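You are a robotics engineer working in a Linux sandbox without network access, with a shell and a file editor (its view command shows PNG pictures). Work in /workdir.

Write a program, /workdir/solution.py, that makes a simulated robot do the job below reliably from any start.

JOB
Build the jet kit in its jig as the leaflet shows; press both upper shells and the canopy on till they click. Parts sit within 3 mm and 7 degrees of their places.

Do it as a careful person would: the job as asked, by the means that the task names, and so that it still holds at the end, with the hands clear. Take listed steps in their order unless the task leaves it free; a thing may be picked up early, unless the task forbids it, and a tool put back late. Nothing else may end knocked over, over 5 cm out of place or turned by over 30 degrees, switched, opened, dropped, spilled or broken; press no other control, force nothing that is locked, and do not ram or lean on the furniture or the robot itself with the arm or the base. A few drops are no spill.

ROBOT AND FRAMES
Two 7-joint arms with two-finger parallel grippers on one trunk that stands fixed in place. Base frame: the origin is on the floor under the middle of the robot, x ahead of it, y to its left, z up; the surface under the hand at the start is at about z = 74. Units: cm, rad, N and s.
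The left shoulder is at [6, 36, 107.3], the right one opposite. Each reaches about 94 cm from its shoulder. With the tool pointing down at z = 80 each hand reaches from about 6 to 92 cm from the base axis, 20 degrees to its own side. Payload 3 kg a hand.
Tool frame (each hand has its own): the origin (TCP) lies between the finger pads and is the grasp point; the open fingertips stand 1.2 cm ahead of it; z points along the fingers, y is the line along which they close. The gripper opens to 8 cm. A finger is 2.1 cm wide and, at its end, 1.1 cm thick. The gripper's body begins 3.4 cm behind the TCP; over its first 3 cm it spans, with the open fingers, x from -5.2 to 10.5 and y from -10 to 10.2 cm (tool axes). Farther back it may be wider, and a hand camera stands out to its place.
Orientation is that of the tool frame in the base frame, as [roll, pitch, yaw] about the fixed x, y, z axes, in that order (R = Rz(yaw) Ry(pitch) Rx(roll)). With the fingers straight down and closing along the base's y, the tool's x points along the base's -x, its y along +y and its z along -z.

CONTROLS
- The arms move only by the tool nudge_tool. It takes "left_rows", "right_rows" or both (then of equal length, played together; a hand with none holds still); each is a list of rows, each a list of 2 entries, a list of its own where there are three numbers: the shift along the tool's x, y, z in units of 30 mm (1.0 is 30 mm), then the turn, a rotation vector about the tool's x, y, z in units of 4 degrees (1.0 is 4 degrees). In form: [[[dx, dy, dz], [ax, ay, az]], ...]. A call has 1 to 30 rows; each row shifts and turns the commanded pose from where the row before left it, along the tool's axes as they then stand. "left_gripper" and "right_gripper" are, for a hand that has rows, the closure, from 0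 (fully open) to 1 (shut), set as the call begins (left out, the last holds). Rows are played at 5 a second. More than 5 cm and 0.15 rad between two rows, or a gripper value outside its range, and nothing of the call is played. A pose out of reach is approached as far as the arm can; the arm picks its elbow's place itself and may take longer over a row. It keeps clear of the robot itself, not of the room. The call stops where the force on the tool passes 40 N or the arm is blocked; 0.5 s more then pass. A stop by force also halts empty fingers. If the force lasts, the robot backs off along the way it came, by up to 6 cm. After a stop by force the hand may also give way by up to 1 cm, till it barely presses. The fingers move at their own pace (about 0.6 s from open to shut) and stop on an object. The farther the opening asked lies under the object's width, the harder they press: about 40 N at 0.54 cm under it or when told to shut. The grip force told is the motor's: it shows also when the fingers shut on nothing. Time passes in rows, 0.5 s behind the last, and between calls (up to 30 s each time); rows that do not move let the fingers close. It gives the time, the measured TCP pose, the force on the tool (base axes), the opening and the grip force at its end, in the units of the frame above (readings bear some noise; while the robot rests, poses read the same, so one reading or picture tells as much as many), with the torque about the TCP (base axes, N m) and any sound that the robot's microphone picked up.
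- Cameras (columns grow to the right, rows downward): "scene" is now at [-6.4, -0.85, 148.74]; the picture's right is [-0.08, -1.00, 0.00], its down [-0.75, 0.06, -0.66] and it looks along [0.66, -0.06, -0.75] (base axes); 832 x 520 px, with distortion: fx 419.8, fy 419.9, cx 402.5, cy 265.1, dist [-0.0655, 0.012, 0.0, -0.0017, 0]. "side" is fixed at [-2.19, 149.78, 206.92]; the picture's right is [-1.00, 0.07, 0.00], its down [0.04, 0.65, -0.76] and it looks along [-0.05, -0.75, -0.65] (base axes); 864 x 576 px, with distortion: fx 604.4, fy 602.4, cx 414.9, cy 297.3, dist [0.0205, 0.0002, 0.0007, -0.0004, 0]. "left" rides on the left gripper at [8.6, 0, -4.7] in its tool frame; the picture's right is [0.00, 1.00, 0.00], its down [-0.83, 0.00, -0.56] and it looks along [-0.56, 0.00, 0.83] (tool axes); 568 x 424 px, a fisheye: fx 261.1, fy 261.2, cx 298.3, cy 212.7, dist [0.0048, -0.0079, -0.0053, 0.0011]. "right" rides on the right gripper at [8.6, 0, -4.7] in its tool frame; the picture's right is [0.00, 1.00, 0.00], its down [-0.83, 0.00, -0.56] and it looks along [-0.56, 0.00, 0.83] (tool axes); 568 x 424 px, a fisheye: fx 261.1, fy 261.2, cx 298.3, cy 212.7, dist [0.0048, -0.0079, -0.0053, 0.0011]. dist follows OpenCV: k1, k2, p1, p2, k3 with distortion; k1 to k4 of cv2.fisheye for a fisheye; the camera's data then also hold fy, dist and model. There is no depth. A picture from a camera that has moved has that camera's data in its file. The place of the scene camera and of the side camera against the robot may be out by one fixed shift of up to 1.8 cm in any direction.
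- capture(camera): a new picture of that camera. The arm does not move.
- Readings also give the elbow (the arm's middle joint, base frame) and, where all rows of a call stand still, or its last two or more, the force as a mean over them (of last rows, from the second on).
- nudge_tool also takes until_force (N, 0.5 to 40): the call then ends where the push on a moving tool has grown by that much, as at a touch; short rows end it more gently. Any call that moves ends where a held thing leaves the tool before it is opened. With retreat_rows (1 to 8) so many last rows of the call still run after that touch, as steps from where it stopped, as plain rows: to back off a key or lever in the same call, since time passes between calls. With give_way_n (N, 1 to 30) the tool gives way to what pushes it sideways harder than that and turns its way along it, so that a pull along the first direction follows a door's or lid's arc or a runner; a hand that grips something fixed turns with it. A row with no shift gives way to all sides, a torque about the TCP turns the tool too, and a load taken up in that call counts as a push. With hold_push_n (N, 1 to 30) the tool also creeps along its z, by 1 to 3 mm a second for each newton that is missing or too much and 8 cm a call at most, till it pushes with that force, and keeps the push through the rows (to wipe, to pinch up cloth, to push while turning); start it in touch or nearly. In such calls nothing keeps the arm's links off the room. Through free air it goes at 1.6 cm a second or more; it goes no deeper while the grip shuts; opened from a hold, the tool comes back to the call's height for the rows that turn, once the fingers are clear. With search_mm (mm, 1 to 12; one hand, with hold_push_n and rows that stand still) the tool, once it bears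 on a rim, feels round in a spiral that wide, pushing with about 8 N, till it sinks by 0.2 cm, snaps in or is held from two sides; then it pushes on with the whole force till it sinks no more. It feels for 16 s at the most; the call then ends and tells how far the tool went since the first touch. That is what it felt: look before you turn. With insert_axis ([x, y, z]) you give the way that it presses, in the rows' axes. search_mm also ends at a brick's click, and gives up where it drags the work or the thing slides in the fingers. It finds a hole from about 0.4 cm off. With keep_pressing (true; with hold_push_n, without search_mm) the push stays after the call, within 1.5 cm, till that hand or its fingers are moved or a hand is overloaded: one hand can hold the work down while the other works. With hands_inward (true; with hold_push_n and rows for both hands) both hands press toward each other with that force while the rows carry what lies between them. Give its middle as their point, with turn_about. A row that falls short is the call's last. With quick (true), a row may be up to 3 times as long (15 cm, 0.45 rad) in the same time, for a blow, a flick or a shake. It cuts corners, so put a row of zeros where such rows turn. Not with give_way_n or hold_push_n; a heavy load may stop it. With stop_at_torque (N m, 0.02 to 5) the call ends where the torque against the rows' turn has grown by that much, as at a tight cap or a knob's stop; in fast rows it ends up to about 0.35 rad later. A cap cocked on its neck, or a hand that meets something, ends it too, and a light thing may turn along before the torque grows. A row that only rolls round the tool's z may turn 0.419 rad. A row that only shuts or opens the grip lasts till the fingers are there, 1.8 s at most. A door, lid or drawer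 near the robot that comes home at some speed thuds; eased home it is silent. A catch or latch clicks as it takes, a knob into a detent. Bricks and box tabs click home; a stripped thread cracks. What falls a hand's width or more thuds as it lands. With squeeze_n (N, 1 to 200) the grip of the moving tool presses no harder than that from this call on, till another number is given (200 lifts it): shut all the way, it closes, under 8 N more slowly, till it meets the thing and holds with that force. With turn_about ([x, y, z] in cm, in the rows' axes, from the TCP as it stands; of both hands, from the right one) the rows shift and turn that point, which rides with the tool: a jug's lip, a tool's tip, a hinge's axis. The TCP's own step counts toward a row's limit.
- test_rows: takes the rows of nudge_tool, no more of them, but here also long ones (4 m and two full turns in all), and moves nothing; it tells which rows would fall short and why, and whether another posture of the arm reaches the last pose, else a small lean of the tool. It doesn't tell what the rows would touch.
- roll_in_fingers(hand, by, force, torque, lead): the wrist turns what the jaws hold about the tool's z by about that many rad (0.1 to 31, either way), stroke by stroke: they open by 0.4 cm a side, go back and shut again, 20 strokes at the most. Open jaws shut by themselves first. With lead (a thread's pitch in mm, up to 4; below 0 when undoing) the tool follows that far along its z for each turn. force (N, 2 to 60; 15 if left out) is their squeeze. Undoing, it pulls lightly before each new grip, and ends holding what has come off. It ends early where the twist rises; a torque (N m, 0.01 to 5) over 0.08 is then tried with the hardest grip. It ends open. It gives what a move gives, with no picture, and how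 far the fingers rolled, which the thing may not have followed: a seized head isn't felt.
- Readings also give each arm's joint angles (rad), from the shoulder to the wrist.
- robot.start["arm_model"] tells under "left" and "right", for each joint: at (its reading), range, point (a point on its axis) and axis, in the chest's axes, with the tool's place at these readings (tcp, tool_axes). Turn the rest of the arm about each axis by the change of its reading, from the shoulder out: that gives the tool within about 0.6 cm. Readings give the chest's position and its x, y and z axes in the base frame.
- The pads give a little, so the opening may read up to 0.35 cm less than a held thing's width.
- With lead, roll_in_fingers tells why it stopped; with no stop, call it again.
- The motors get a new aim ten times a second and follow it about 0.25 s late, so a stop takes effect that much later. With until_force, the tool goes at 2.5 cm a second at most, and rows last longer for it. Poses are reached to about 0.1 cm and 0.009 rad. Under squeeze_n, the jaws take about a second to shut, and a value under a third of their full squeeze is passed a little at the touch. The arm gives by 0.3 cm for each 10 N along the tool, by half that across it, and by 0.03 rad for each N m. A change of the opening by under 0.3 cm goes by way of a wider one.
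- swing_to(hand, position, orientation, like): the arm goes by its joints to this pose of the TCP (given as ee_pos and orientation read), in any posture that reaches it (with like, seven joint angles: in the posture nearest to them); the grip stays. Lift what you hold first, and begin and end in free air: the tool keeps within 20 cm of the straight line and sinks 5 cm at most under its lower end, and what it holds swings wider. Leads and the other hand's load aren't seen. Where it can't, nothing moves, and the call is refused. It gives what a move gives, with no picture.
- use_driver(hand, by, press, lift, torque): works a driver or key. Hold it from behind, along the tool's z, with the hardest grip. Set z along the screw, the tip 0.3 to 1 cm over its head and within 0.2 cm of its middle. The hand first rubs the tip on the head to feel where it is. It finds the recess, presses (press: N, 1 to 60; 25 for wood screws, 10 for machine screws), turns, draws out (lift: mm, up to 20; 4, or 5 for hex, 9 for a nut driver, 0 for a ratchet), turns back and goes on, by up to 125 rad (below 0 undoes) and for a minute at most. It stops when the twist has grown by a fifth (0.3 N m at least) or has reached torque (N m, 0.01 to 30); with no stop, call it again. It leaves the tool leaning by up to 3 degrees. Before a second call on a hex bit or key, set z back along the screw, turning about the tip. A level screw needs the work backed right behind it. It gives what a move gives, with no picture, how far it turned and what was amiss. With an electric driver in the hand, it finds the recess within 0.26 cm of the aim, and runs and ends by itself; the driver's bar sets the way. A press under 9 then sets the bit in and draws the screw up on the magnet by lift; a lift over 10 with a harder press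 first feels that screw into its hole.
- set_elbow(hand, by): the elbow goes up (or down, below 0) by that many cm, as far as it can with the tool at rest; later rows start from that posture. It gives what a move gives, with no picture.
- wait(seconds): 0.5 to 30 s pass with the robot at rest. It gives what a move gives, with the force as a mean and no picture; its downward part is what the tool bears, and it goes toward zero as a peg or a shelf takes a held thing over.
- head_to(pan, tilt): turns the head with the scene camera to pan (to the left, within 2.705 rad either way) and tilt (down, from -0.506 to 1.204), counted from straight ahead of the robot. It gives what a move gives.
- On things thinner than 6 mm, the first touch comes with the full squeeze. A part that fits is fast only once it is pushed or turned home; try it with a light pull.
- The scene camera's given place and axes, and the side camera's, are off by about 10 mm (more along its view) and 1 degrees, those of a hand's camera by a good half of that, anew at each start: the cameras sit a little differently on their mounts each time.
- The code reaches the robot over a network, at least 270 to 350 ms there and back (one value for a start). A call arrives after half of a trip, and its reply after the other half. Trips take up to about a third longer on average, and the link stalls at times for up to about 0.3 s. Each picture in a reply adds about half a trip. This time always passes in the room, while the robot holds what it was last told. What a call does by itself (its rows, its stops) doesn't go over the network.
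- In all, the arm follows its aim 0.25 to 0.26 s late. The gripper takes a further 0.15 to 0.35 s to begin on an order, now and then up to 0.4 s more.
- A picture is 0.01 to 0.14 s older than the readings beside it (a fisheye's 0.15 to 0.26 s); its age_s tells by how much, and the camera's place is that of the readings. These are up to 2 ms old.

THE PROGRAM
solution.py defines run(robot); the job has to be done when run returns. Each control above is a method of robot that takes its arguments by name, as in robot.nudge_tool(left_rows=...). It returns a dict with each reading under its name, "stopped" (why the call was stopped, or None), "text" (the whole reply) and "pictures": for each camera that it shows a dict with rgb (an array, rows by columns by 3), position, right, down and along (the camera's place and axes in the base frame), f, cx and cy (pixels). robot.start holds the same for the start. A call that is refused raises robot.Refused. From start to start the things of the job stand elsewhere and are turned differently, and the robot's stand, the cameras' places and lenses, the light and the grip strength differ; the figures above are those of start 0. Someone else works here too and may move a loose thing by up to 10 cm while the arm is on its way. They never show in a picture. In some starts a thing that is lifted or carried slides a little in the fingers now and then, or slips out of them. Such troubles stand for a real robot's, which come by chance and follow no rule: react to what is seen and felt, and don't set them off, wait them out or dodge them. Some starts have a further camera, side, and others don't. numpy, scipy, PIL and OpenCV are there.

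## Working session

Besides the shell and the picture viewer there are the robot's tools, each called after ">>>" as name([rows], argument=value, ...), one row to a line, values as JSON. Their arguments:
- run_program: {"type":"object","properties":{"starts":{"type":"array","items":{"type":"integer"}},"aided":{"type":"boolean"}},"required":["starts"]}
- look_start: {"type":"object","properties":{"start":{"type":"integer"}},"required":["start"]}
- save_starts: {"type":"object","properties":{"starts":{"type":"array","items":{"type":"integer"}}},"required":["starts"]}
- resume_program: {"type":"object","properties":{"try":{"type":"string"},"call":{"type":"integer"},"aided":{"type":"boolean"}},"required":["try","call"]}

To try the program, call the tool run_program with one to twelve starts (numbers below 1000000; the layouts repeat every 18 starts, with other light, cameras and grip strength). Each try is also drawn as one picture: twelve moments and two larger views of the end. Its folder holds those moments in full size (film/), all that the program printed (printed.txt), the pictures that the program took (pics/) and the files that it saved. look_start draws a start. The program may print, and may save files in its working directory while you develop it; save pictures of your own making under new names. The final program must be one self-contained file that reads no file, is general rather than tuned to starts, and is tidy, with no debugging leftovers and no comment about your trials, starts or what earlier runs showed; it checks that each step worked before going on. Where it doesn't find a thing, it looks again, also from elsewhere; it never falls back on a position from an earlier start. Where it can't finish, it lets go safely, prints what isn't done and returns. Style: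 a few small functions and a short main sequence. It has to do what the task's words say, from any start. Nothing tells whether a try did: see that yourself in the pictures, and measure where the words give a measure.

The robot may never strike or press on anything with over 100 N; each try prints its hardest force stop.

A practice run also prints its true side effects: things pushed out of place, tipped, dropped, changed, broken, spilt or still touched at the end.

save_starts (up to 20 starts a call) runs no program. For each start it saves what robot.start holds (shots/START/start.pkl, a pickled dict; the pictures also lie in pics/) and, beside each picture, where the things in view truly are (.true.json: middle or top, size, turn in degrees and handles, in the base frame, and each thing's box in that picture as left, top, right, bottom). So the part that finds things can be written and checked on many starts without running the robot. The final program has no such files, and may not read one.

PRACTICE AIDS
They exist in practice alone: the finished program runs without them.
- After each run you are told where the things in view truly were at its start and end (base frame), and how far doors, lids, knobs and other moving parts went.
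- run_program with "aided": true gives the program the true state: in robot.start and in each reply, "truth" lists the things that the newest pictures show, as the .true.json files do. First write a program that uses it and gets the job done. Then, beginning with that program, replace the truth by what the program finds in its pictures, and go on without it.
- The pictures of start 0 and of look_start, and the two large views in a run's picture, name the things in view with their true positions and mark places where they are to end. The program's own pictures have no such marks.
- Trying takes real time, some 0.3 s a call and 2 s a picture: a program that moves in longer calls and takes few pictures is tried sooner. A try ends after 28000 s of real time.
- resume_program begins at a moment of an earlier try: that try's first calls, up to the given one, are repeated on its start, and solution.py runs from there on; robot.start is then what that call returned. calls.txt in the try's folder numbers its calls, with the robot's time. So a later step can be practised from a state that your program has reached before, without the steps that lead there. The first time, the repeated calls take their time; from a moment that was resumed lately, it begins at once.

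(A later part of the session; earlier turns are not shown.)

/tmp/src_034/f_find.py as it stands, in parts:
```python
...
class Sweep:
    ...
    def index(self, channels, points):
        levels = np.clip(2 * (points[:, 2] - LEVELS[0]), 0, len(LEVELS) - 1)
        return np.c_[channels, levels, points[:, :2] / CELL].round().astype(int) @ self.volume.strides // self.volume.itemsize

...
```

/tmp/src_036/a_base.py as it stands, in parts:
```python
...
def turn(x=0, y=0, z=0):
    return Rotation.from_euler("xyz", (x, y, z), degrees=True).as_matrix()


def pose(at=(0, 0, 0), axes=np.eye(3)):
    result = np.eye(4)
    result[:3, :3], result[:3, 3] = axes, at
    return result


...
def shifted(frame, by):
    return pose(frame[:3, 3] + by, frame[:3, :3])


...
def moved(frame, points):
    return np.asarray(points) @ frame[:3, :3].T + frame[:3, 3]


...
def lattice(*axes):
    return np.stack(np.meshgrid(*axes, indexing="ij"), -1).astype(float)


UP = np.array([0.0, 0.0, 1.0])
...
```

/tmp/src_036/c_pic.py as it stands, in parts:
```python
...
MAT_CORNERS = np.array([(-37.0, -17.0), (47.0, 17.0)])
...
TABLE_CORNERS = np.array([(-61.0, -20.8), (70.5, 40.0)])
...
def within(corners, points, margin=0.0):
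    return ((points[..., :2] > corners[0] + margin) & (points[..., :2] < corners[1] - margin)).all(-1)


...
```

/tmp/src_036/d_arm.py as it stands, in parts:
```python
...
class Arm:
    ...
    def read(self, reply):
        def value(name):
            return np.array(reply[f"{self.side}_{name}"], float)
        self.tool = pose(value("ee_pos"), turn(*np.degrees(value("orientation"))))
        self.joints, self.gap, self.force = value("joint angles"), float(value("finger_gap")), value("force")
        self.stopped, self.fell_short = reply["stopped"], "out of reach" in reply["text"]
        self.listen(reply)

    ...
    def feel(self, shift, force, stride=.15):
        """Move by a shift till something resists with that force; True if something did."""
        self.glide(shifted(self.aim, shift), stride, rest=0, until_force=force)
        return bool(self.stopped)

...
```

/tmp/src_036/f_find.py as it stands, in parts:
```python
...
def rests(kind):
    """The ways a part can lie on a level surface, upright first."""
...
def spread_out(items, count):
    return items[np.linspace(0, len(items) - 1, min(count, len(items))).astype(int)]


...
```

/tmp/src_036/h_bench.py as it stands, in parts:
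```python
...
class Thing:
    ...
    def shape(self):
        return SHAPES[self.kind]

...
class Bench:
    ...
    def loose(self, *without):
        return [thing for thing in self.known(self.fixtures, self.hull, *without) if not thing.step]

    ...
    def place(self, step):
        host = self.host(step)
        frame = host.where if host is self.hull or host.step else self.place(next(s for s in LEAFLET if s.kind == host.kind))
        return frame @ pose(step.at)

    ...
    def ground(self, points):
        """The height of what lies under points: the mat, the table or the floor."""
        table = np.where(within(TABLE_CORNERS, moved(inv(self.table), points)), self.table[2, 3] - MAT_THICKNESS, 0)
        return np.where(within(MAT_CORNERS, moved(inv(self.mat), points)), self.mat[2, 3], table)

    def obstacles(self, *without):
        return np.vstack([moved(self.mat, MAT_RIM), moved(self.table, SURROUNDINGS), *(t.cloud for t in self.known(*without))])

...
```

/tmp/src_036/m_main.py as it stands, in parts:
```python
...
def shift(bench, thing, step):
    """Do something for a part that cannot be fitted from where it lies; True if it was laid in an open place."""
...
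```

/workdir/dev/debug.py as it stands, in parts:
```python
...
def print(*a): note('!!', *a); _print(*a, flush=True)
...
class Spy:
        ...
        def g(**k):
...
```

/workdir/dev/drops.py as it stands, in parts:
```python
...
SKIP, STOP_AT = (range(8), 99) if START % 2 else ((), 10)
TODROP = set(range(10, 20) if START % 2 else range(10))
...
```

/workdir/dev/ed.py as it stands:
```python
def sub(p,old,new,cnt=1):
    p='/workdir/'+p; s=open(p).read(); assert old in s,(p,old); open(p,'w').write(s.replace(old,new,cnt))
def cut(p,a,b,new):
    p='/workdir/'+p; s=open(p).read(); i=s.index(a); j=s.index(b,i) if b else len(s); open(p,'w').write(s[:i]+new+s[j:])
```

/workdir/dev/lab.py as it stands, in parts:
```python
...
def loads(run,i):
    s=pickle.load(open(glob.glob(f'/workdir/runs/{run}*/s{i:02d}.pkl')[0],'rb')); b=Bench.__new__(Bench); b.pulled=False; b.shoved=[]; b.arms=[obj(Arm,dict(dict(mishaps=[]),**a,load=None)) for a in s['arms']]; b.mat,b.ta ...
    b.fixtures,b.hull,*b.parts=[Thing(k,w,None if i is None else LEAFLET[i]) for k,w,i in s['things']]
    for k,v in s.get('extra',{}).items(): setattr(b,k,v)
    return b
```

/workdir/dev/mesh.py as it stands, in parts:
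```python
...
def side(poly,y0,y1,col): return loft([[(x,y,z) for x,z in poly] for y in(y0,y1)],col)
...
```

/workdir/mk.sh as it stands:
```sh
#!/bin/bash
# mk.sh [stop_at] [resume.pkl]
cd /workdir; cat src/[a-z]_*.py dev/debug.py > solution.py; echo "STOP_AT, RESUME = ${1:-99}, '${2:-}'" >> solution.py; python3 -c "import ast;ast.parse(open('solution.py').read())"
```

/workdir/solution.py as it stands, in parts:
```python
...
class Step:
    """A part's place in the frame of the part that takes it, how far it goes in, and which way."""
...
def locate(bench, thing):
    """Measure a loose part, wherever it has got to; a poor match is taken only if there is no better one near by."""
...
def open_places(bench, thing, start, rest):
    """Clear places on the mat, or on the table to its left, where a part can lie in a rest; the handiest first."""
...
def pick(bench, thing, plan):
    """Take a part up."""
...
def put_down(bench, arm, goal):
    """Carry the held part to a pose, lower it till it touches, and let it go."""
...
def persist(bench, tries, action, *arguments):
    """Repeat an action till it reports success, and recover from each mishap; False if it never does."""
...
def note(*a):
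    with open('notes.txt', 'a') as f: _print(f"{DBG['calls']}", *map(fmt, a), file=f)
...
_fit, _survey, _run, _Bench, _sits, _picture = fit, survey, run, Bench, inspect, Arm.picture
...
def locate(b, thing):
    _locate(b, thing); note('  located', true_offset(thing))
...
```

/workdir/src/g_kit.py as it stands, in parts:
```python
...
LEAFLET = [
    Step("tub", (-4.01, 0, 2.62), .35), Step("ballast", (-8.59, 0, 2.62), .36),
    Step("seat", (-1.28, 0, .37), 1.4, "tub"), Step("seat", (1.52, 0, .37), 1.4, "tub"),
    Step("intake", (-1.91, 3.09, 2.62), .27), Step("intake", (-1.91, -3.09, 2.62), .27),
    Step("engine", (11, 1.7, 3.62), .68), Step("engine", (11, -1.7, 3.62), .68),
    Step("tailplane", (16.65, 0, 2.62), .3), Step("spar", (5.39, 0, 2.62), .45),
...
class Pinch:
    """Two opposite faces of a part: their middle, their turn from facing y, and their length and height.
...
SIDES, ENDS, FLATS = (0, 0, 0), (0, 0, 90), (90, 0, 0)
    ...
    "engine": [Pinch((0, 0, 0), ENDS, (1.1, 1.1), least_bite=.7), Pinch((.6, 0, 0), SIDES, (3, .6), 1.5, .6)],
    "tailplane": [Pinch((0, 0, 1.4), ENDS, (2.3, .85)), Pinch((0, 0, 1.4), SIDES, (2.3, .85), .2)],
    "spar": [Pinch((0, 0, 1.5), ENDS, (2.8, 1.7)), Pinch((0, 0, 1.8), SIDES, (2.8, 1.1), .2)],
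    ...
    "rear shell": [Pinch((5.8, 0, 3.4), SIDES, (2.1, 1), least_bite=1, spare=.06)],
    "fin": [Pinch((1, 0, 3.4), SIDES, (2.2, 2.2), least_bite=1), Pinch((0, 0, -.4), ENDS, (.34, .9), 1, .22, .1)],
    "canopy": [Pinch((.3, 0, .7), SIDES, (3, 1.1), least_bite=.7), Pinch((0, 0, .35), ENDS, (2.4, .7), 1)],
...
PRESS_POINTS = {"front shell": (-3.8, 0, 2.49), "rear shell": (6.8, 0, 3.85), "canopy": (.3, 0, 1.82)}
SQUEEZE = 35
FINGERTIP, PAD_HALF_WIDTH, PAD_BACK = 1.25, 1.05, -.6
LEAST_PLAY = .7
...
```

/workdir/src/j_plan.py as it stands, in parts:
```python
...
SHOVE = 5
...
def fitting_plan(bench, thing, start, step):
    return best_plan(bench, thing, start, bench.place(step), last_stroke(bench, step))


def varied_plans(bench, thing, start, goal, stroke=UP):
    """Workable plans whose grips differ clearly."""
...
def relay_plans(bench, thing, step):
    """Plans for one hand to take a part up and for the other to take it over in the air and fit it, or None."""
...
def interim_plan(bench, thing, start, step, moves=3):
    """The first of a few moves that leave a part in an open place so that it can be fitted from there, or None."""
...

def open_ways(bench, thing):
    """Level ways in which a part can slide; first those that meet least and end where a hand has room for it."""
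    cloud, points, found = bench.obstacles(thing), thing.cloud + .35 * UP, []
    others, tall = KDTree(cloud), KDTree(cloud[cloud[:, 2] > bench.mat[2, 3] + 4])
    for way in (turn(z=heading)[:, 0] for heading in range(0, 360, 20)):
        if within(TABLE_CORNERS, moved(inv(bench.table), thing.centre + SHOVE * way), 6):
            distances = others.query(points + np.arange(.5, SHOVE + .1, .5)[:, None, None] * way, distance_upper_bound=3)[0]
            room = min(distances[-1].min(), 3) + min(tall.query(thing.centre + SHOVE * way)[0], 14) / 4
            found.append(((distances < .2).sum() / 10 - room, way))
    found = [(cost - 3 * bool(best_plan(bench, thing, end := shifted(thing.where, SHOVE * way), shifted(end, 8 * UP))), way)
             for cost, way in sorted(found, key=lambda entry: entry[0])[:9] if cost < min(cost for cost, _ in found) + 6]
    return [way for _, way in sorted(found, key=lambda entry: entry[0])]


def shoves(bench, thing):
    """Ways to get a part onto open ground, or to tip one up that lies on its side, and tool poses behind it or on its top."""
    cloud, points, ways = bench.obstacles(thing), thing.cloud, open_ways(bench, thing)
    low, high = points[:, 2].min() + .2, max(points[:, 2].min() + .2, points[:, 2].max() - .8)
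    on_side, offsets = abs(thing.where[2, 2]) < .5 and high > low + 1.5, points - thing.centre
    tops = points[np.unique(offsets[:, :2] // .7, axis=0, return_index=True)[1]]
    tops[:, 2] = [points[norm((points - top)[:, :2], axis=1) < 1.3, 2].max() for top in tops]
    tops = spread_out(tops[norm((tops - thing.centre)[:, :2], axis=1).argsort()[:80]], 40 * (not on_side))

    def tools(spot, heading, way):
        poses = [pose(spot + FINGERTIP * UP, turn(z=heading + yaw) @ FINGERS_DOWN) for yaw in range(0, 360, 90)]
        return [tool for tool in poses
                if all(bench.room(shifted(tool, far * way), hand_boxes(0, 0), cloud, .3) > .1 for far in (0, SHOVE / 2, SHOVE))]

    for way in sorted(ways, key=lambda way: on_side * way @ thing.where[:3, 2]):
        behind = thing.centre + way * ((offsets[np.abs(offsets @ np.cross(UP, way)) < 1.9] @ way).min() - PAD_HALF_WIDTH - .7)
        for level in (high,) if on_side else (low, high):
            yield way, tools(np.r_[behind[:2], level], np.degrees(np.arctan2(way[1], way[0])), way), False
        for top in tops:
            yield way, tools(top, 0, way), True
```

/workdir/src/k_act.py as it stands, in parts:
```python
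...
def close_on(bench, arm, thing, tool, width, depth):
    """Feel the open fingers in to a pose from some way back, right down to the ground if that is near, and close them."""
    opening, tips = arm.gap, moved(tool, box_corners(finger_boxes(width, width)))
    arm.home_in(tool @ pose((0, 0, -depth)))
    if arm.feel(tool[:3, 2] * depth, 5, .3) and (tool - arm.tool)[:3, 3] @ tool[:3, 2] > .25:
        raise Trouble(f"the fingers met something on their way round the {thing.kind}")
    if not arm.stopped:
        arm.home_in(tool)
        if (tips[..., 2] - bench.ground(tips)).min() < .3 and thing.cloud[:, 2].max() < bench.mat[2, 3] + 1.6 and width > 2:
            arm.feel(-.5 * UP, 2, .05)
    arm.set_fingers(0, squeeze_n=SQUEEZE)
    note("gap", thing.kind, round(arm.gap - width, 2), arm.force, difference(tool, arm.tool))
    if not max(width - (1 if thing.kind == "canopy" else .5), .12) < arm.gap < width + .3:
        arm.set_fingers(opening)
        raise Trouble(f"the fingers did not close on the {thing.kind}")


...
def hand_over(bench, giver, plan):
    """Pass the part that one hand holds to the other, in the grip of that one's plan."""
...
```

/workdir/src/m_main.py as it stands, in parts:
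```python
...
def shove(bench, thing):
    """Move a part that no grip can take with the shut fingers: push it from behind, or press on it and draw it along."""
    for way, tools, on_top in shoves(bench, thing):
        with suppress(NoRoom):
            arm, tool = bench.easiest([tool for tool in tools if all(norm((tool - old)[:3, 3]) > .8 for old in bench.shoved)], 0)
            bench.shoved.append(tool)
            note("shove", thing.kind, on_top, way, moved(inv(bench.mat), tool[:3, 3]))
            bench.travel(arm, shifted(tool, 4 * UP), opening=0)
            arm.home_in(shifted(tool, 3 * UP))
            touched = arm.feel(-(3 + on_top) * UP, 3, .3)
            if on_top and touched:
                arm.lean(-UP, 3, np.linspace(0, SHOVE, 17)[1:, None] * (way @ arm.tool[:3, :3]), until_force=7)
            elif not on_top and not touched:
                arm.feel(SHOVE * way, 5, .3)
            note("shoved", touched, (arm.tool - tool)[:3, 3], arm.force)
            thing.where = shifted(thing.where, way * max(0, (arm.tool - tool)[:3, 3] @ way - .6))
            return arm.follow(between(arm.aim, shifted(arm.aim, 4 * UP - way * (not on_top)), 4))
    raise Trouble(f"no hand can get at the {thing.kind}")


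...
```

```bash
cd /workdir && cat > /tmp/e3.py <<'E'
exec(open('/workdir/dev/ed.py').read())
cut('src/j_plan.py','def open_ways','def shoves','''def way_to_go(bench, thing, cloud):
    """A function that tells, for a level shift of a part, how far it still has to slide round things to open ground."""
    shifts, points = lattice(np.arange(-20, 21), np.arange(-20, 21), [0])[:, :, 0], spread_out(thing.cloud, 150)
    low = cloud[(cloud[:, 2] > bench.ground(thing.centre) + .1) & (cloud[:, 2] < points[:, 2].max() + 1.5)]
    clearance = KDTree(low[:, :2]).query((shifts[:, :, None] + points)[..., :2], distance_upper_bound=2)[0]
    headroom = KDTree(cloud[cloud[:, 2] > bench.mat[2, 3] + 4, :2]).query((shifts + thing.centre)[..., :2])[0]
    off_mat = ~within(MAT_CORNERS, moved(inv(bench.mat), shifts + thing.centre), 2)
    costs = np.float32(3 * np.clip(11 - headroom, 0, None) + 20 * np.clip(1.8 - clearance.min(2), 0, None) + 12 * off_mat)
    for _ in range(30):
        costs = np.minimum(costs, cv2.erode(costs, np.ones((3, 3))) + np.float32(1 + 40 * (clearance < .25).mean(2)))
    return lambda shift: costs[tuple((shift[:2] + 20).round().astype(int))]


def open_ways(bench, thing):
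    """Level ways in which a part can slide; first those that meet least and lead best to open ground."""
    cloud, found = bench.obstacles(thing), []
    others, to_go = KDTree(cloud), way_to_go(bench, thing, cloud)
    for way in (turn(z=heading)[:, 0] for heading in range(0, 360, 20)):
        if within(TABLE_CORNERS, moved(inv(bench.table), thing.centre + SHOVE * way), 6):
            path = np.arange(.5, SHOVE + .1, .5)[:, None, None] * way + .35 * UP
            met = others.query(thing.cloud + path, distance_upper_bound=.2)[0] < .2
            found.append((met.sum() / 10 + to_go(SHOVE * way), way))
    return [way for _, way in sorted(found, key=lambda entry: entry[0])[:9]]


''')
sub('src/j_plan.py','< 1.3, 2].max() for top in tops]','< 1.55, 2].max() + .1 for top in tops]')
sub('src/m_main.py','touched = arm.feel(-(3 + on_top) * UP, 3, .3)','touched = arm.feel(-(3 + 1.2 * on_top) * UP, 3, .2)')
E
python3 /tmp/e3.py; python3 /tmp/t8.py
```

```text
113 canopy [-13.3   -1.39   1.99] None None (False, array([ 0.34, -0.94,  0.  ]), array([-15.17,   3.76,   3.86])) 13s
113 canopy [-11.59  -6.09   0.87] None None (True, array([-0., -1.,  0.]), array([-11.82,  -5.73,   3.17])) 8s
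113 canopy [-11.6  -11.09   0.87] l w3.1 c1.4 lean0/0 None None 1s
113 starboard wing [25.42 14.25  1.39] None None (False, array([-0.98,  0.17,  0.  ]), array([29.87, 13.46,  3.71])) 10s
113 starboard wing [20.5  15.13  0.41] r w6.4 c1.4 lean6/6 None None 2s
123 port wing [24.44  3.24  1.38] None None (False, array([ 0.34, -0.94,  0.  ]), array([21.63, 11.04,  3.75])) 11s
123 port wing [26.13 -1.46  0.41] None None (True, array([ 0.98, -0.18,  0.  ]), array([26.09, -1.24,  2.16])) 24s
123 port wing [31.05 -2.35  0.41] l w6.2 c1.4 lean12/11 None None 5s
110 engine [18.2  -5.12  1.  ] None None (True, array([ 0.98, -0.17,  0.  ]), array([17.66, -5.27,  3.35])) 13s
110 engine [23.13 -5.99  1.  ] r w6.6 c1.1 lean0/0 None None 1s
111 fin [27.34  1.94  0.25] None None (True, array([ 0.34, -0.94,  0.  ]), array([27.27,  2.24,  1.83])) 1s
111 fin [29.04 -2.76  0.25] None None (False, array([ 0.64, -0.77,  0.  ]), array([26.77, -0.05,  1.45])) 1s
111 fin [32.25 -6.6   0.25] None ['l w3.1 c2.0 lean2/45', 'r w0.4 c0.5 lean0/0'] None 29s
113 fin [24.61  4.49  0.23] None None (True, array([-0.34,  0.94,  0.  ]), array([24.48,  4.77,  1.8 ])) 1s
113 fin [22.9   9.19  0.25] None None (False, array([-0.34,  0.94,  0.  ]), array([24.4 ,  5.07,  1.45])) 1s
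113 fin [21.2  13.89  0.25] None ['r w3.1 c2.0 lean2/45', 'l w0.4 c0.5 lean0/0'] None 27s
113 fin [ 44.77 -11.16   0.63] None None (True, array([0.98, 0.17, 0.  ]), array([ 45.16, -11.48,   2.63])) 1s
113 fin [ 49.69 -10.3   -0.75] None None (True, array([ 0.64, -0.77,  0.  ]), array([ 49.48, -10.74,   0.83])) 0s
113 fin [ 52.9  -14.13  -0.75] None ['r w3.1 c2.0 lean2/45', 'l w0.4 c0.5 lean0/0'] None 26s
123 fin [28.79  0.75  0.99] None None (True, array([ 0.34, -0.94,  0.  ]), array([28.72,  1.08,  3.06])) 1s
123 fin [30.5  -3.95  0.25] None ['l w3.1 c2.0 lean2/45', 'r w0.4 c0.5 lean0/0'] None 32s
123 fin [29.98  1.    0.25] None None (True, array([ 0.34, -0.94,  0.  ]), array([29.88,  1.29,  1.81])) 1s
123 fin [31.68 -3.7   0.25] None ['l w3.1 c2.0 lean2/45', 'r w0.4 c0.5 lean0/0'] None 32s
```

```bash
cd /workdir && cat > /tmp/t10.py <<'E'
exec(open('/workdir/dev/lab.py').read())
idx=[int(a) for a in sys.argv[1:]]
for i in idx:
    b=loads('035_start94',i); step=LEAFLET[i]; t=next(t for t in b.parts if t.kind==step.kind and not t.step)
    for o in b.loose(t):
        if norm(moved(inv(b.mat),o.centre)[:2]-(-26,0))<18: o.where=None
    for rest in rests(t.kind)[1:]:
        out=[]
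        for yaw in (20,140):
            w=b.mat@pose((-26,0,0),turn(z=yaw))@rest; t.where=w; t0=time.time()
            s='D' if fitting_plan(b,t,w,step) else 'I' if interim_plan(b,t,w,step,1) else ''
            if not s: s='R' if relay_plans(b,t,step) else 'C' if interim_plan(b,t,w,step) else '--'
            out.append(f'{s} {time.time()-t0:.0f}s')
        print(t.kind,rest[2,:3].round(1),out,flush=True)
E
(OMP_NUM_THREADS=1 python3 /tmp/t10.py 0 1 2 4 6 8 > /tmp/o1 2>&1 &  OMP_NUM_THREADS=1 python3 /tmp/t10.py 9 10 11 12 14 15 17 18 > /tmp/o2 2>&1; wait); cat /tmp/o1 /tmp/o2
```

```text
tub [-0. -1.  0.] ['I 3s', 'I 1s']
tub [0. 1. 0.] ['I 5s', 'D 0s']
tub [-0.  0. -1.] ['R 7s', 'R 5s']
tub [ 1.   0.  -0.2] ['I 2s', 'I 3s']
ballast [1. 0. 0.] ['I 15s', 'I 12s']
ballast [0. 1. 0.] ['I 10s', 'I 11s']
seat [-1.  0.  0.] ['I 12s', 'I 16s']
seat [0. 1. 0.] ['I 5s', 'I 5s']
seat [-0. -1.  0.] ['I 9s', 'I 10s']
seat [ 0.9  0.  -0.3] ['R 21s', 'R 13s']
intake [-0. -1.  0.] ['I 4s', 'I 7s']
intake [0. 1. 0.] ['I 3s', 'D 0s']
intake [0.9 0.  0.4] ['D 0s', 'D 0s']
intake [-1.  0.  0.] ['I 2s', 'I 2s']
intake [ 0.  0. -1.] ['R 8s', 'R 7s']
engine [1. 0. 0.] ['I 6s', 'I 3s']
engine [-1.  0.  0.] ['I 4s', 'I 4s']
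tailplane [ 1.   0.  -0.2] ['-- 0s', '-- 0s']
tailplane [-0.  0. -1.] ['-- 0s', '-- 0s']
spar [1. 0. 0.] ['I 4s', 'I 2s']
spar [-0.  0. -1.] ['R 10s', 'R 9s']
front shell [-0. -1.  0.] ['-- 0s', '-- 0s']
front shell [0. 1. 0.] ['-- 0s', '-- 0s']
front shell [ 0.  0. -1.] ['R 7s', 'R 4s']
front shell [-1.  0.  0.] ['D 0s', 'D 0s']
front shell [1. 0. 0.] ['I 2s', 'I 2s']
rear shell [1. 0. 0.] ['D 0s', 'D 0s']
rear shell [-0.  0. -1.] ['-- 0s', '-- 0s']
fin [0. 1. 0.] ['R 6s', 'R 7s']
fin [-0. -1.  0.] ['R 7s', '-- 33s']
canopy [ 0.  0. -1.] ['R 7s', 'R 5s']
nozzle [1. 0. 0.] ['I 13s', 'I 7s']
nozzle [-1.  0.  0.] ['I 18s', 'I 23s']
nose cone [-1.  0.  0.] ['D 1s', 'D 0s']
starboard wing [-0. -0. -1.] ['R 19s', 'R 15s']
```

```bash
cd /workdir && cat > /tmp/e4.py <<'E'
exec(open('/workdir/dev/ed.py').read())
sub('src/g_kit.py','''Pinch((0, 0, 1.4), SIDES, (2.3, .85), .2)],''','''Pinch((0, 0, 1.4), SIDES, (2.3, .85), .2),
                  *(Pinch((0, y, .7), ENDS, (1.6, .3), 4, .6) for y in (-3, 3))],''')
E
python3 /tmp/e4.py; cat > /tmp/t9.py <<'E'
exec(open('/workdir/dev/lab.py').read())
b=loads('035_start94',12); step=LEAFLET[12]; t=next(t for t in b.parts if t.kind=='fin')
for o in b.loose(t):
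    if norm(moved(inv(b.mat),o.centre)[:2]-(-26,0))<18: o.where=None
goal=b.place(step)
for spot in ((-26,0,0),(32,-5,0)):
 for rest in rests('fin')[1:]:
  out=[]
  for yaw in range(20,360,60):
    s=t.where=b.mat@pose(spot,turn(z=yaw))@rest@pose(-t.shape.centre*(1,0,1))
    G=varied_plans(b,t,s,shifted(s,8*UP)); t0=time.time()
    out.append((''.join(sorted({g.arm.side[0]+('+' if g.grip.tool[2,0]>0 else '-') for g in G})),bool(relay_plans(b,t,step)),round(time.time()-t0)))
  print(out,flush=True)
E
(OMP_NUM_THREADS=1 python3 /tmp/t10.py 8 > /tmp/o1 2>&1 &  OMP_NUM_THREADS=1 python3 /tmp/t9.py; wait); cat /tmp/o1
```

```text
[('', False, 0), ('', False, 0), ('', False, 0), ('', False, 0), ('', False, 0), ('', False, 0)]
[('', False, 0), ('', False, 0), ('', False, 0), ('', False, 0), ('', False, 0), ('', False, 0)]
[('', False, 0), ('', False, 0), ('', False, 0), ('', False, 0), ('', False, 0), ('', False, 0)]
[('', False, 0), ('', False, 0), ('', False, 0), ('', False, 0), ('', False, 0), ('', False, 0)]
tailplane [ 1.   0.  -0.2] ['-- 0s', '-- 0s']
tailplane [-0.  0. -1.] ['R 6s', 'R 4s']
```

```bash
cd /workdir && cat > /tmp/e4.py <<'E'
exec(open('/workdir/dev/ed.py').read())
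sub('src/g_kit.py','Pinch((0, 0, -.4), ENDS, (.34, .9), 1, .22, .1)','Pinch((0, 0, -.4), ENDS, (.7, .9), 1, .26, .1)')
sub('src/g_kit.py','SQUEEZE = 35\n','THIN = ("fin", "starboard wing", "port wing")\nSQUEEZE = 35\n')
sub('src/k_act.py','''        if (tips[..., 2] - bench.ground(tips)).min() < .3 and thing.cloud[:, 2].max() < bench.mat[2, 3] + 1.6 and width > 2:
            arm.feel(-.5 * UP, 2, .05)''','''        if thing.kind in THIN and (tips[..., 2] - bench.ground(tips)).min() < .45:
            arm.feel(-.7 * UP, 2, .06)''')
sub('src/k_act.py','''from some way back, right down to the ground if that is near, and close them."""''','''from some way back, and close them; round a thin part they go right to the ground."""''')
E
python3 /tmp/e4.py; OMP_NUM_THREADS=1 python3 /tmp/t9.py
```

```text
[('l+l-', True, 3), ('l+l-', True, 3), ('l-', True, 3), ('l+l-', True, 2), ('l+l-', True, 3), ('l+', True, 3)]
[('l+l-', True, 3), ('l+l-', True, 4), ('l+', True, 3), ('l+l-', True, 3), ('l+l-', True, 3), ('l-', True, 3)]
[('l+l-r+r-', True, 4), ('l-r+', True, 3), ('l+l-r+r-', True, 3), ('l+l-r+r-', True, 3), ('l+r+r-', True, 3), ('l+l-r+r-', True, 3)]
[('l+l-r+r-', True, 3), ('l+r+r-', True, 3), ('l+l-r+r-', True, 4), ('l+l-r+r-', True, 3), ('l-r+', True, 4), ('l+l-r+r-', True, 3)]
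```

```bash
cd /workdir && cat > dev/flips.py <<'E'

# ---- development only: lay some parts upside down first
def flip(b, thing):
    locate(b, thing); rest = min(rests(thing.kind), key=lambda r: r[2, 2]); fake = Step(thing.kind, (0, 0, 0), 0)
    for goal in open_places(b, thing, thing.where, rest)[:4]:
        b.place = lambda s: goal if s is fake else _Bench.place(b, s)
        relay = relay_plans(b, thing, fake); del b.place
        if relay:
            note('FLIP', *relay); pick(b, thing, relay[0]); hand_over(b, relay[0].arm, relay[1]); put_down(b, relay[1].arm, goal); return True
    note('NOFLIP'); return True
_ffit = fit
def fit(b, step):
    i = LEAFLET.index(step)
    if i in TOFLIP:
        TOFLIP.discard(i); persist(b, 2, flip, next(t for t in b.parts if t.kind == step.kind and not t.step))
    _ffit(b, step)
E
./mk.sh && cat >> solution.py <<'E'
import os
_S = int(re.findall(r'start(\d+)', os.getcwd())[-1])
TOFLIP = {0: {0, 4, 8, 9}, 6: {9, 10, 14, 18}}.get(_S, set())
DROPSETUP = {0: "SKIP, STOP_AT, TODROP = (1,2,3,5,7), 10, {6}", 6: "SKIP, STOP_AT, TODROP = (*range(9), 11,12,13,15,16,17), 20, {19}"}.get(_S, "SKIP, STOP_AT, TODROP = range(11), 14, {12, 13}")
E
cat dev/drops.py dev/flips.py >> solution.py; python3 -c "import ast;ast.parse(open('solution.py').read())"
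```

```text
(no output)
```

>>> run_program(starts=[0,6,7,12,15], aided=true)

```text
start 0: the program ran to its end; ended at 1370 s after 622 calls; force stops 0; side effects: none; picture: runs/038_start0/film.png
truly, at the start (base frame, cm): nose ballast middle [56.5, 39.0, 74.7], turned -143.0 degrees; cockpit tub middle [46.5, -14.3, 75.0], turned 83.0 degrees; ejection seat middle [47.3, 2.3, 75.5], turned -3.0 degrees; ejection seat middle [47.2, -8.3, 75.5], turned -111.0 degrees; air intake middle [64.4, 16.6, 76.1], turned -160.0 degrees; jet engine middle [54.5, -11.2, 76.0], turned -180.0 degrees; exhaust nozzle middle [53.0, -29.1, 76.1], turned 18.0 degrees; port kit wing middle [72.8, -31.0, 76.7], turned -90.0 degrees; tail fin middle [52.5, -41.9, 77.9], turned -90.0 degrees; air intake middle [57.7, 7.2, 76.1], turned -148.0 degrees; jet engine middle [54.5, -21.0, 76.0], turned -180.0 degrees; exhaust nozzle middle [53.0, -34.9, 76.1], turned 18.0 degrees; starboard kit wing middle [71.7, -41.0, 76.7], turned -90.0 degrees; tail fin middle [57.3, -41.9, 77.9], turned -90.0 degrees; spar carrier middle [72.7, 22.0, 76.2], turned -90.0 degrees; tailplane middle [71.9, 35.8, 75.9], turned -151.0 degrees
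truly, at the end (base frame, cm): nose ballast middle [56.5, 39.0, 74.7], turned -143.0 degrees; cockpit tub middle [65.5, 4.0, 78.6], turned -90.0 degrees; ejection seat middle [47.3, 2.3, 75.5], turned -3.0 degrees; ejection seat middle [47.2, -8.1, 75.5], turned -110.0 degrees; air intake middle [54.5, 0.2, 76.1], turned 20.0 degrees; jet engine middle [67.2, -10.9, 78.6], turned 179.0 degrees; exhaust nozzle middle [53.0, -29.1, 76.1], turned 18.0 degrees; port kit wing middle [72.8, -31.0, 76.7], turned -90.0 degrees; tail fin middle [52.5, -41.9, 77.9], turned -90.0 degrees; air intake middle [68.6, 2.4, 78.7], turned -91.0 degrees; jet engine middle [54.5, -21.0, 76.0], turned -180.0 degrees; exhaust nozzle middle [53.0, -34.9, 76.1], turned 18.0 degrees; starboard kit wing middle [71.7, -41.0, 76.7], turned -90.0 degrees; tail fin middle [57.3, -41.9, 77.9], turned -90.0 degrees; spar carrier middle [65.4, -5.3, 78.8], turned -90.0 degrees; tailplane middle [65.4, -18.1, 78.5], turned -90.0 degrees
Trying again, as the fingers met something on their way round the tub.
Trying again, as I let go.
Trying again, as the right hand did not get through.
Stopped, as dev stop. Not fitted: ballast, seat, seat, intake, engine, front shell, rear shell, fin, fin, canopy, nozzle, nozzle, nose cone, starboard wing, port wing.

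start 6: the program ran to its end; ended at 3165 s after 1281 calls; force stops 0; side effects: none; picture: runs/038_start6/film.png
truly, at the start (base frame, cm): nose ballast middle [48.6, 4.5, 75.7], turned 144.0 degrees; cockpit tub middle [53.0, 10.8, 76.0], turned 6.0 degrees; ejection seat middle [46.0, -17.0, 75.5], turned -64.0 degrees; ejection seat middle [46.1, 31.4, 74.7], turned -163.0 degrees; air intake middle [72.1, 25.9, 76.1], turned -75.0 degrees; jet engine middle [54.5, -1.2, 76.0], turned 180.0 degrees; exhaust nozzle middle [53.0, -19.1, 76.1], turned 18.0 degrees; port kit wing middle [72.8, -21.0, 76.7], turned -90.0 degrees; tail fin middle [52.5, -32.0, 77.9], turned -90.0 degrees; air intake middle [81.7, 49.9, 74.7], turned -32.0 degrees; jet engine middle [54.5, -11.0, 76.0], turned 180.0 degrees; exhaust nozzle middle [53.0, -24.9, 76.1], turned 18.0 degrees; starboard kit wing middle [71.7, -31.0, 76.7], turned -90.0 degrees; tail fin middle [57.3, -32.0, 77.9], turned -90.0 degrees; spar carrier middle [80.2, 33.1, 76.2], turned -85.0 degrees; tailplane middle [69.4, 50.8, 75.1], turned -165.0 degrees
truly, at the end (base frame, cm): nose ballast middle [46.0, 6.4, 74.8], turned 163.0 degrees; cockpit tub middle [53.7, 4.4, 76.0], turned 2.0 degrees; ejection seat middle [46.0, -17.0, 75.5], turned -64.0 degrees; ejection seat middle [46.1, 31.4, 74.7], turned -163.0 degrees; air intake middle [72.4, 19.7, 76.1], turned -73.0 degrees; jet engine middle [55.6, -7.6, 76.0], turned 1.0 degrees; exhaust nozzle middle [54.5, -25.9, 76.1], turned 3.0 degrees; port kit wing middle [54.4, 1.2, 75.4], turned -123.0 degrees; tail fin middle [54.4, -38.7, 77.9], turned -88.0 degrees; air intake middle [81.7, 49.9, 74.7], turned -32.0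 degrees; jet engine middle [55.9, -17.7, 76.0], turned -178.0 degrees; exhaust nozzle middle [54.7, -31.7, 76.1], turned 4.0 degrees; starboard kit wing middle [75.9, 3.4, 76.6], turned -89.0 degrees; tail fin middle [59.2, -38.6, 77.9], turned -88.0 degrees; spar carrier middle [61.2, -2.9, 80.2], turned 146.0 degrees; tailplane middle [69.7, 45.4, 75.0], turned -173.0 degrees
Trying again, as I let go.
Trying again, as the fingers did not close on the port wing.
Trying again, as the fingers did not close on the port wing.
Trying again, as the fingers did not close on the port wing.
The starboard wing needs a closer look.
The jet is built.

start 7: the program ran to its end; ended at 816 s after 387 calls; force stops 0; side effects: none; picture: runs/038_start7/film.png
truly, at the start (base frame, cm): nose ballast middle [62.0, 3.2, 75.7], turned -10.0 degrees; cockpit tub middle [38.0, 35.9, 75.9], turned 25.0 degrees; ejection seat middle [66.5, 5.6, 76.5], turned 36.0 degrees; ejection seat middle [36.3, -21.4, 75.5], turned 117.0 degrees; air intake middle [46.2, 35.2, 76.1], turned 8.0 degrees; jet engine middle [44.5, -11.2, 76.0], turned -180.0 degrees; exhaust nozzle middle [43.0, -29.1, 76.1], turned 18.0 degrees; port kit wing middle [62.8, -31.0, 76.7], turned -90.0 degrees; tail fin middle [42.5, -41.9, 77.9], turned -90.0 degrees; air intake middle [36.7, 0.5, 75.1], turned 85.0 degrees; jet engine middle [44.5, -21.0, 76.0], turned -180.0 degrees; exhaust nozzle middle [43.0, -34.9, 76.1], turned 18.0 degrees; starboard kit wing middle [61.7, -41.0, 76.7], turned -90.0 degrees; tail fin middle [47.3, -41.9, 77.9], turned -90.0 degrees; spar carrier middle [62.7, 22.0, 76.2], turned -90.0 degrees; tailplane middle [61.7, 32.1, 75.9], turned -90.0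 degrees
truly, at the end (base frame, cm): nose ballast middle [62.0, 3.2, 75.7], turned -10.0 degrees; cockpit tub middle [37.9, 35.9, 75.9], turned 26.0 degrees; ejection seat middle [66.5, 5.6, 76.5], turned 36.0 degrees; ejection seat middle [36.3, -21.4, 75.5], turned 117.0 degrees; air intake middle [46.2, 35.2, 76.1], turned 8.0 degrees; jet engine middle [44.5, -11.2, 76.0], turned -180.0 degrees; exhaust nozzle middle [42.9, -29.1, 76.1], turned 1.0 degrees; port kit wing middle [62.8, -31.0, 76.7], turned -90.0 degrees; tail fin middle [53.6, -29.4, 75.2], turned -89.0 degrees; air intake middle [36.7, 0.5, 75.1], turned 85.0 degrees; jet engine middle [44.5, -21.0, 76.0], turned 180.0 degrees; exhaust nozzle middle [42.9, -34.9, 76.1], turned 1.0 degrees; starboard kit wing middle [61.7, -41.0, 76.7], turned -90.0 degrees; tail fin middle [59.7, -16.1, 83.3], turned -88.0 degrees; spar carrier middle [62.7, 22.0, 76.2], turned -90.0 degrees; tailplane middle [61.7, 32.1, 75.9], turned -90.0 degrees
Trying again, as I let go.
Trying again, as I let go.
Stopped, as dev stop. Not fitted: tub, ballast, seat, seat, intake, intake, engine, engine, tailplane, spar, front shell, fin, canopy, nozzle, nozzle, nose cone, starboard wing, port wing.

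start 12: the program ran to its end; ended at 1597 s after 676 calls; force stops 0; side effects: none; picture: runs/038_start12/film.png
truly, at the start (base frame, cm): nose ballast middle [40.3, -2.9, 75.7], turned -108.0 degrees; cockpit tub middle [38.1, 4.3, 76.0], turned 42.0 degrees; ejection seat middle [44.8, 32.2, 76.5], turned -175.0 degrees; ejection seat middle [39.1, -32.8, 76.5], turned 156.0 degrees; air intake middle [70.8, 24.9, 76.1], turned -76.0 degrees; jet engine middle [44.5, -6.2, 76.0], turned -180.0 degrees; exhaust nozzle middle [43.0, -24.1, 76.1], turned 18.0 degrees; port kit wing middle [62.8, -26.0, 76.7], turned -90.0 degrees; tail fin middle [42.5, -36.9, 77.9], turned -90.0 degrees; air intake middle [70.4, 12.7, 76.1], turned 174.0 degrees; jet engine middle [44.5, -16.0, 76.0], turned -180.0 degrees; exhaust nozzle middle [43.0, -29.9, 76.1], turned 18.0 degrees; starboard kit wing middle [61.7, -36.0, 76.7], turned -90.0 degrees; tail fin middle [47.3, -36.9, 77.9], turned -90.0 degrees; spar carrier middle [55.0, 23.4, 76.2], turned 65.0 degrees; tailplane middle [68.4, 39.7, 75.9], turned 116.0 degrees
truly, at the end (base frame, cm): nose ballast middle [40.3, -2.9, 75.7], turned -108.0 degrees; cockpit tub middle [38.1, 4.3, 76.0], turned 42.0 degrees; ejection seat middle [44.8, 32.2, 76.5], turned -175.0 degrees; ejection seat middle [39.1, -32.8, 76.5], turned 156.0 degrees; air intake middle [70.8, 24.8, 76.1], turned -76.0 degrees; jet engine middle [44.5, -6.2, 76.0], turned 0.0 degrees; exhaust nozzle middle [43.0, -24.1, 76.1], turned 73.0 degrees; port kit wing middle [62.8, -26.0, 76.7], turned -90.0 degrees; tail fin middle [42.4, -37.5, 78.2], turned -89.0 degrees; air intake middle [70.4, 12.7, 76.1], turned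 174.0 degrees; jet engine middle [44.5, -16.0, 76.0], turned 0.0 degrees; exhaust nozzle middle [43.0, -29.9, 76.1], turned 23.0 degrees; starboard kit wing middle [61.7, -36.0, 76.7], turned -90.0 degrees; tail fin middle [52.4, -24.9, 75.2], turned -99.0 degrees; spar carrier middle [55.0, 23.4, 76.2], turned 65.0 degrees; tailplane middle [68.3, 39.7, 75.9], turned 116.0 degrees
Trying again, as I let go.
Stopped, as dev stop. Not fitted: tub, ballast, seat, seat, intake, intake, engine, engine, tailplane, spar, front shell, fin, fin, canopy, nozzle, nozzle, nose cone, starboard wing, port wing.

start 15: the program ran to its end; ended at 1401 s after 612 calls; force stops 0; side effects: none; picture: runs/038_start15/film.png
truly, at the start (base frame, cm): nose ballast middle [50.7, 20.2, 75.7], turned 155.0 degrees; cockpit tub middle [39.1, 15.9, 76.0], turned -61.0 degrees; ejection seat middle [32.1, -21.8, 75.5], turned 102.0 degrees; ejection seat middle [45.7, 26.7, 76.5], turned 118.0 degrees; air intake middle [63.6, 20.5, 76.1], turned 101.0 degrees; jet engine middle [39.5, -6.2, 76.0], turned 180.0 degrees; exhaust nozzle middle [38.0, -24.1, 76.1], turned 18.0 degrees; port kit wing middle [57.8, -26.0, 76.7], turned -90.0 degrees; tail fin middle [37.5, -37.0, 77.9], turned -90.0 degrees; air intake middle [60.0, 44.4, 74.7], turned -40.0 degrees; jet engine middle [39.5, -16.0, 76.0], turned 180.0 degrees; exhaust nozzle middle [38.0, -29.9, 76.1], turned 18.0 degrees; starboard kit wing middle [56.7, -36.0, 76.7], turned -90.0 degrees; tail fin middle [42.3, -37.0, 77.9], turned -90.0 degrees; spar carrier middle [57.7, 27.0, 76.2], turned -90.0 degrees; tailplane middle [47.8, 41.3, 75.9], turned 24.0 degrees
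truly, at the end (base frame, cm): nose ballast middle [50.7, 20.2, 75.7], turned 155.0 degrees; cockpit tub middle [39.1, 15.9, 76.0], turned -61.0 degrees; ejection seat middle [32.1, -21.8, 75.5], turned 102.0 degrees; ejection seat middle [45.7, 26.7, 76.5], turned 118.0 degrees; air intake middle [63.5, 20.5, 76.1], turned 101.0 degrees; jet engine middle [39.4, -6.2, 76.0], turned 180.0 degrees; exhaust nozzle middle [37.9, -24.1, 76.1], turned 174.0 degrees; port kit wing middle [57.7, -26.0, 76.7], turned -90.0 degrees; tail fin middle [53.9, -18.4, 75.2], turned -80.0 degrees; air intake middle [60.0, 44.4, 74.7], turned -40.0 degrees; jet engine middle [39.4, -16.0, 76.0], turned 180.0 degrees; exhaust nozzle middle [37.9, -29.9, 76.1], turned 175.0 degrees; starboard kit wing middle [56.6, -36.0, 76.7], turned -90.0 degrees; tail fin middle [53.0, -11.3, 83.3], turned -90.0 degrees; spar carrier middle [57.7, 27.0, 76.2], turned -90.0 degrees; tailplane middle [47.8, 41.3, 75.9], turned 23.0 degrees
Trying again, as I let go.
Trying again, as the fin does not go in.
Trying again, as I let go.
Stopped, as dev stop. Not fitted: tub, ballast, seat, seat, intake, intake, engine, engine, tailplane, spar, front shell, fin, canopy, nozzle, nozzle, nose cone, starboard wing, port wing.
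```

```bash
cd /workdir; ls runs | tail -20; wc -l src/*.py; grep -E "DROP|FAIL|EXC|FLIP|relay|meet|shove|!!|=>" runs/038_start7/notes.txt | cut -c1-260 | head -80
```

```text
035_start104
035_start91
035_start92
035_start94
035_start95
035_start99
036_start108
036_start110
036_start111
036_start113
036_start114
036_start116
036_start119
036_start123
037_start0
038_start0
038_start12
038_start15
038_start6
038_start7
    85 src/a_base.py
   291 src/b_shapes.py
   217 src/c_pic.py
   149 src/d_arm.py
    65 src/e_fit.py
   219 src/f_find.py
   138 src/g_kit.py
   211 src/h_bench.py
   299 src/i_look.py
   253 src/j_plan.py
   261 src/k_act.py
   225 src/m_main.py
  2413 total
89 => OK rear shell  cpu58 real217
113 DROP fin 9/14 (16.6 2.5 10.4) 0.00
113 !! Trying again, as I let go.
199 => OK fin TRUE[0.04 0.05 0.06] dyaw0 tilt0/0 cpu72 real342
220 DROP fin 6/14 (20.1 -2.8 11.7) 0.00
220 !! Trying again, as I let go.
276 shove fin True (1.0 0.0 0.0) (16.5 2.6 12.6)
282 shoved True (5.0 0.0 -0.8) (-0.1 -0.5 -0.9)
383 FAIL fin the fin is nowhere to be seen
387 !! Stopped, as dev stop. Not fitted: tub, ballast, seat, seat, intake, intake, engine, engine, tailplane, spar, front shell, fin, canopy, nozzle, nozzle, nose cone, starboard wing, port wing.
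```

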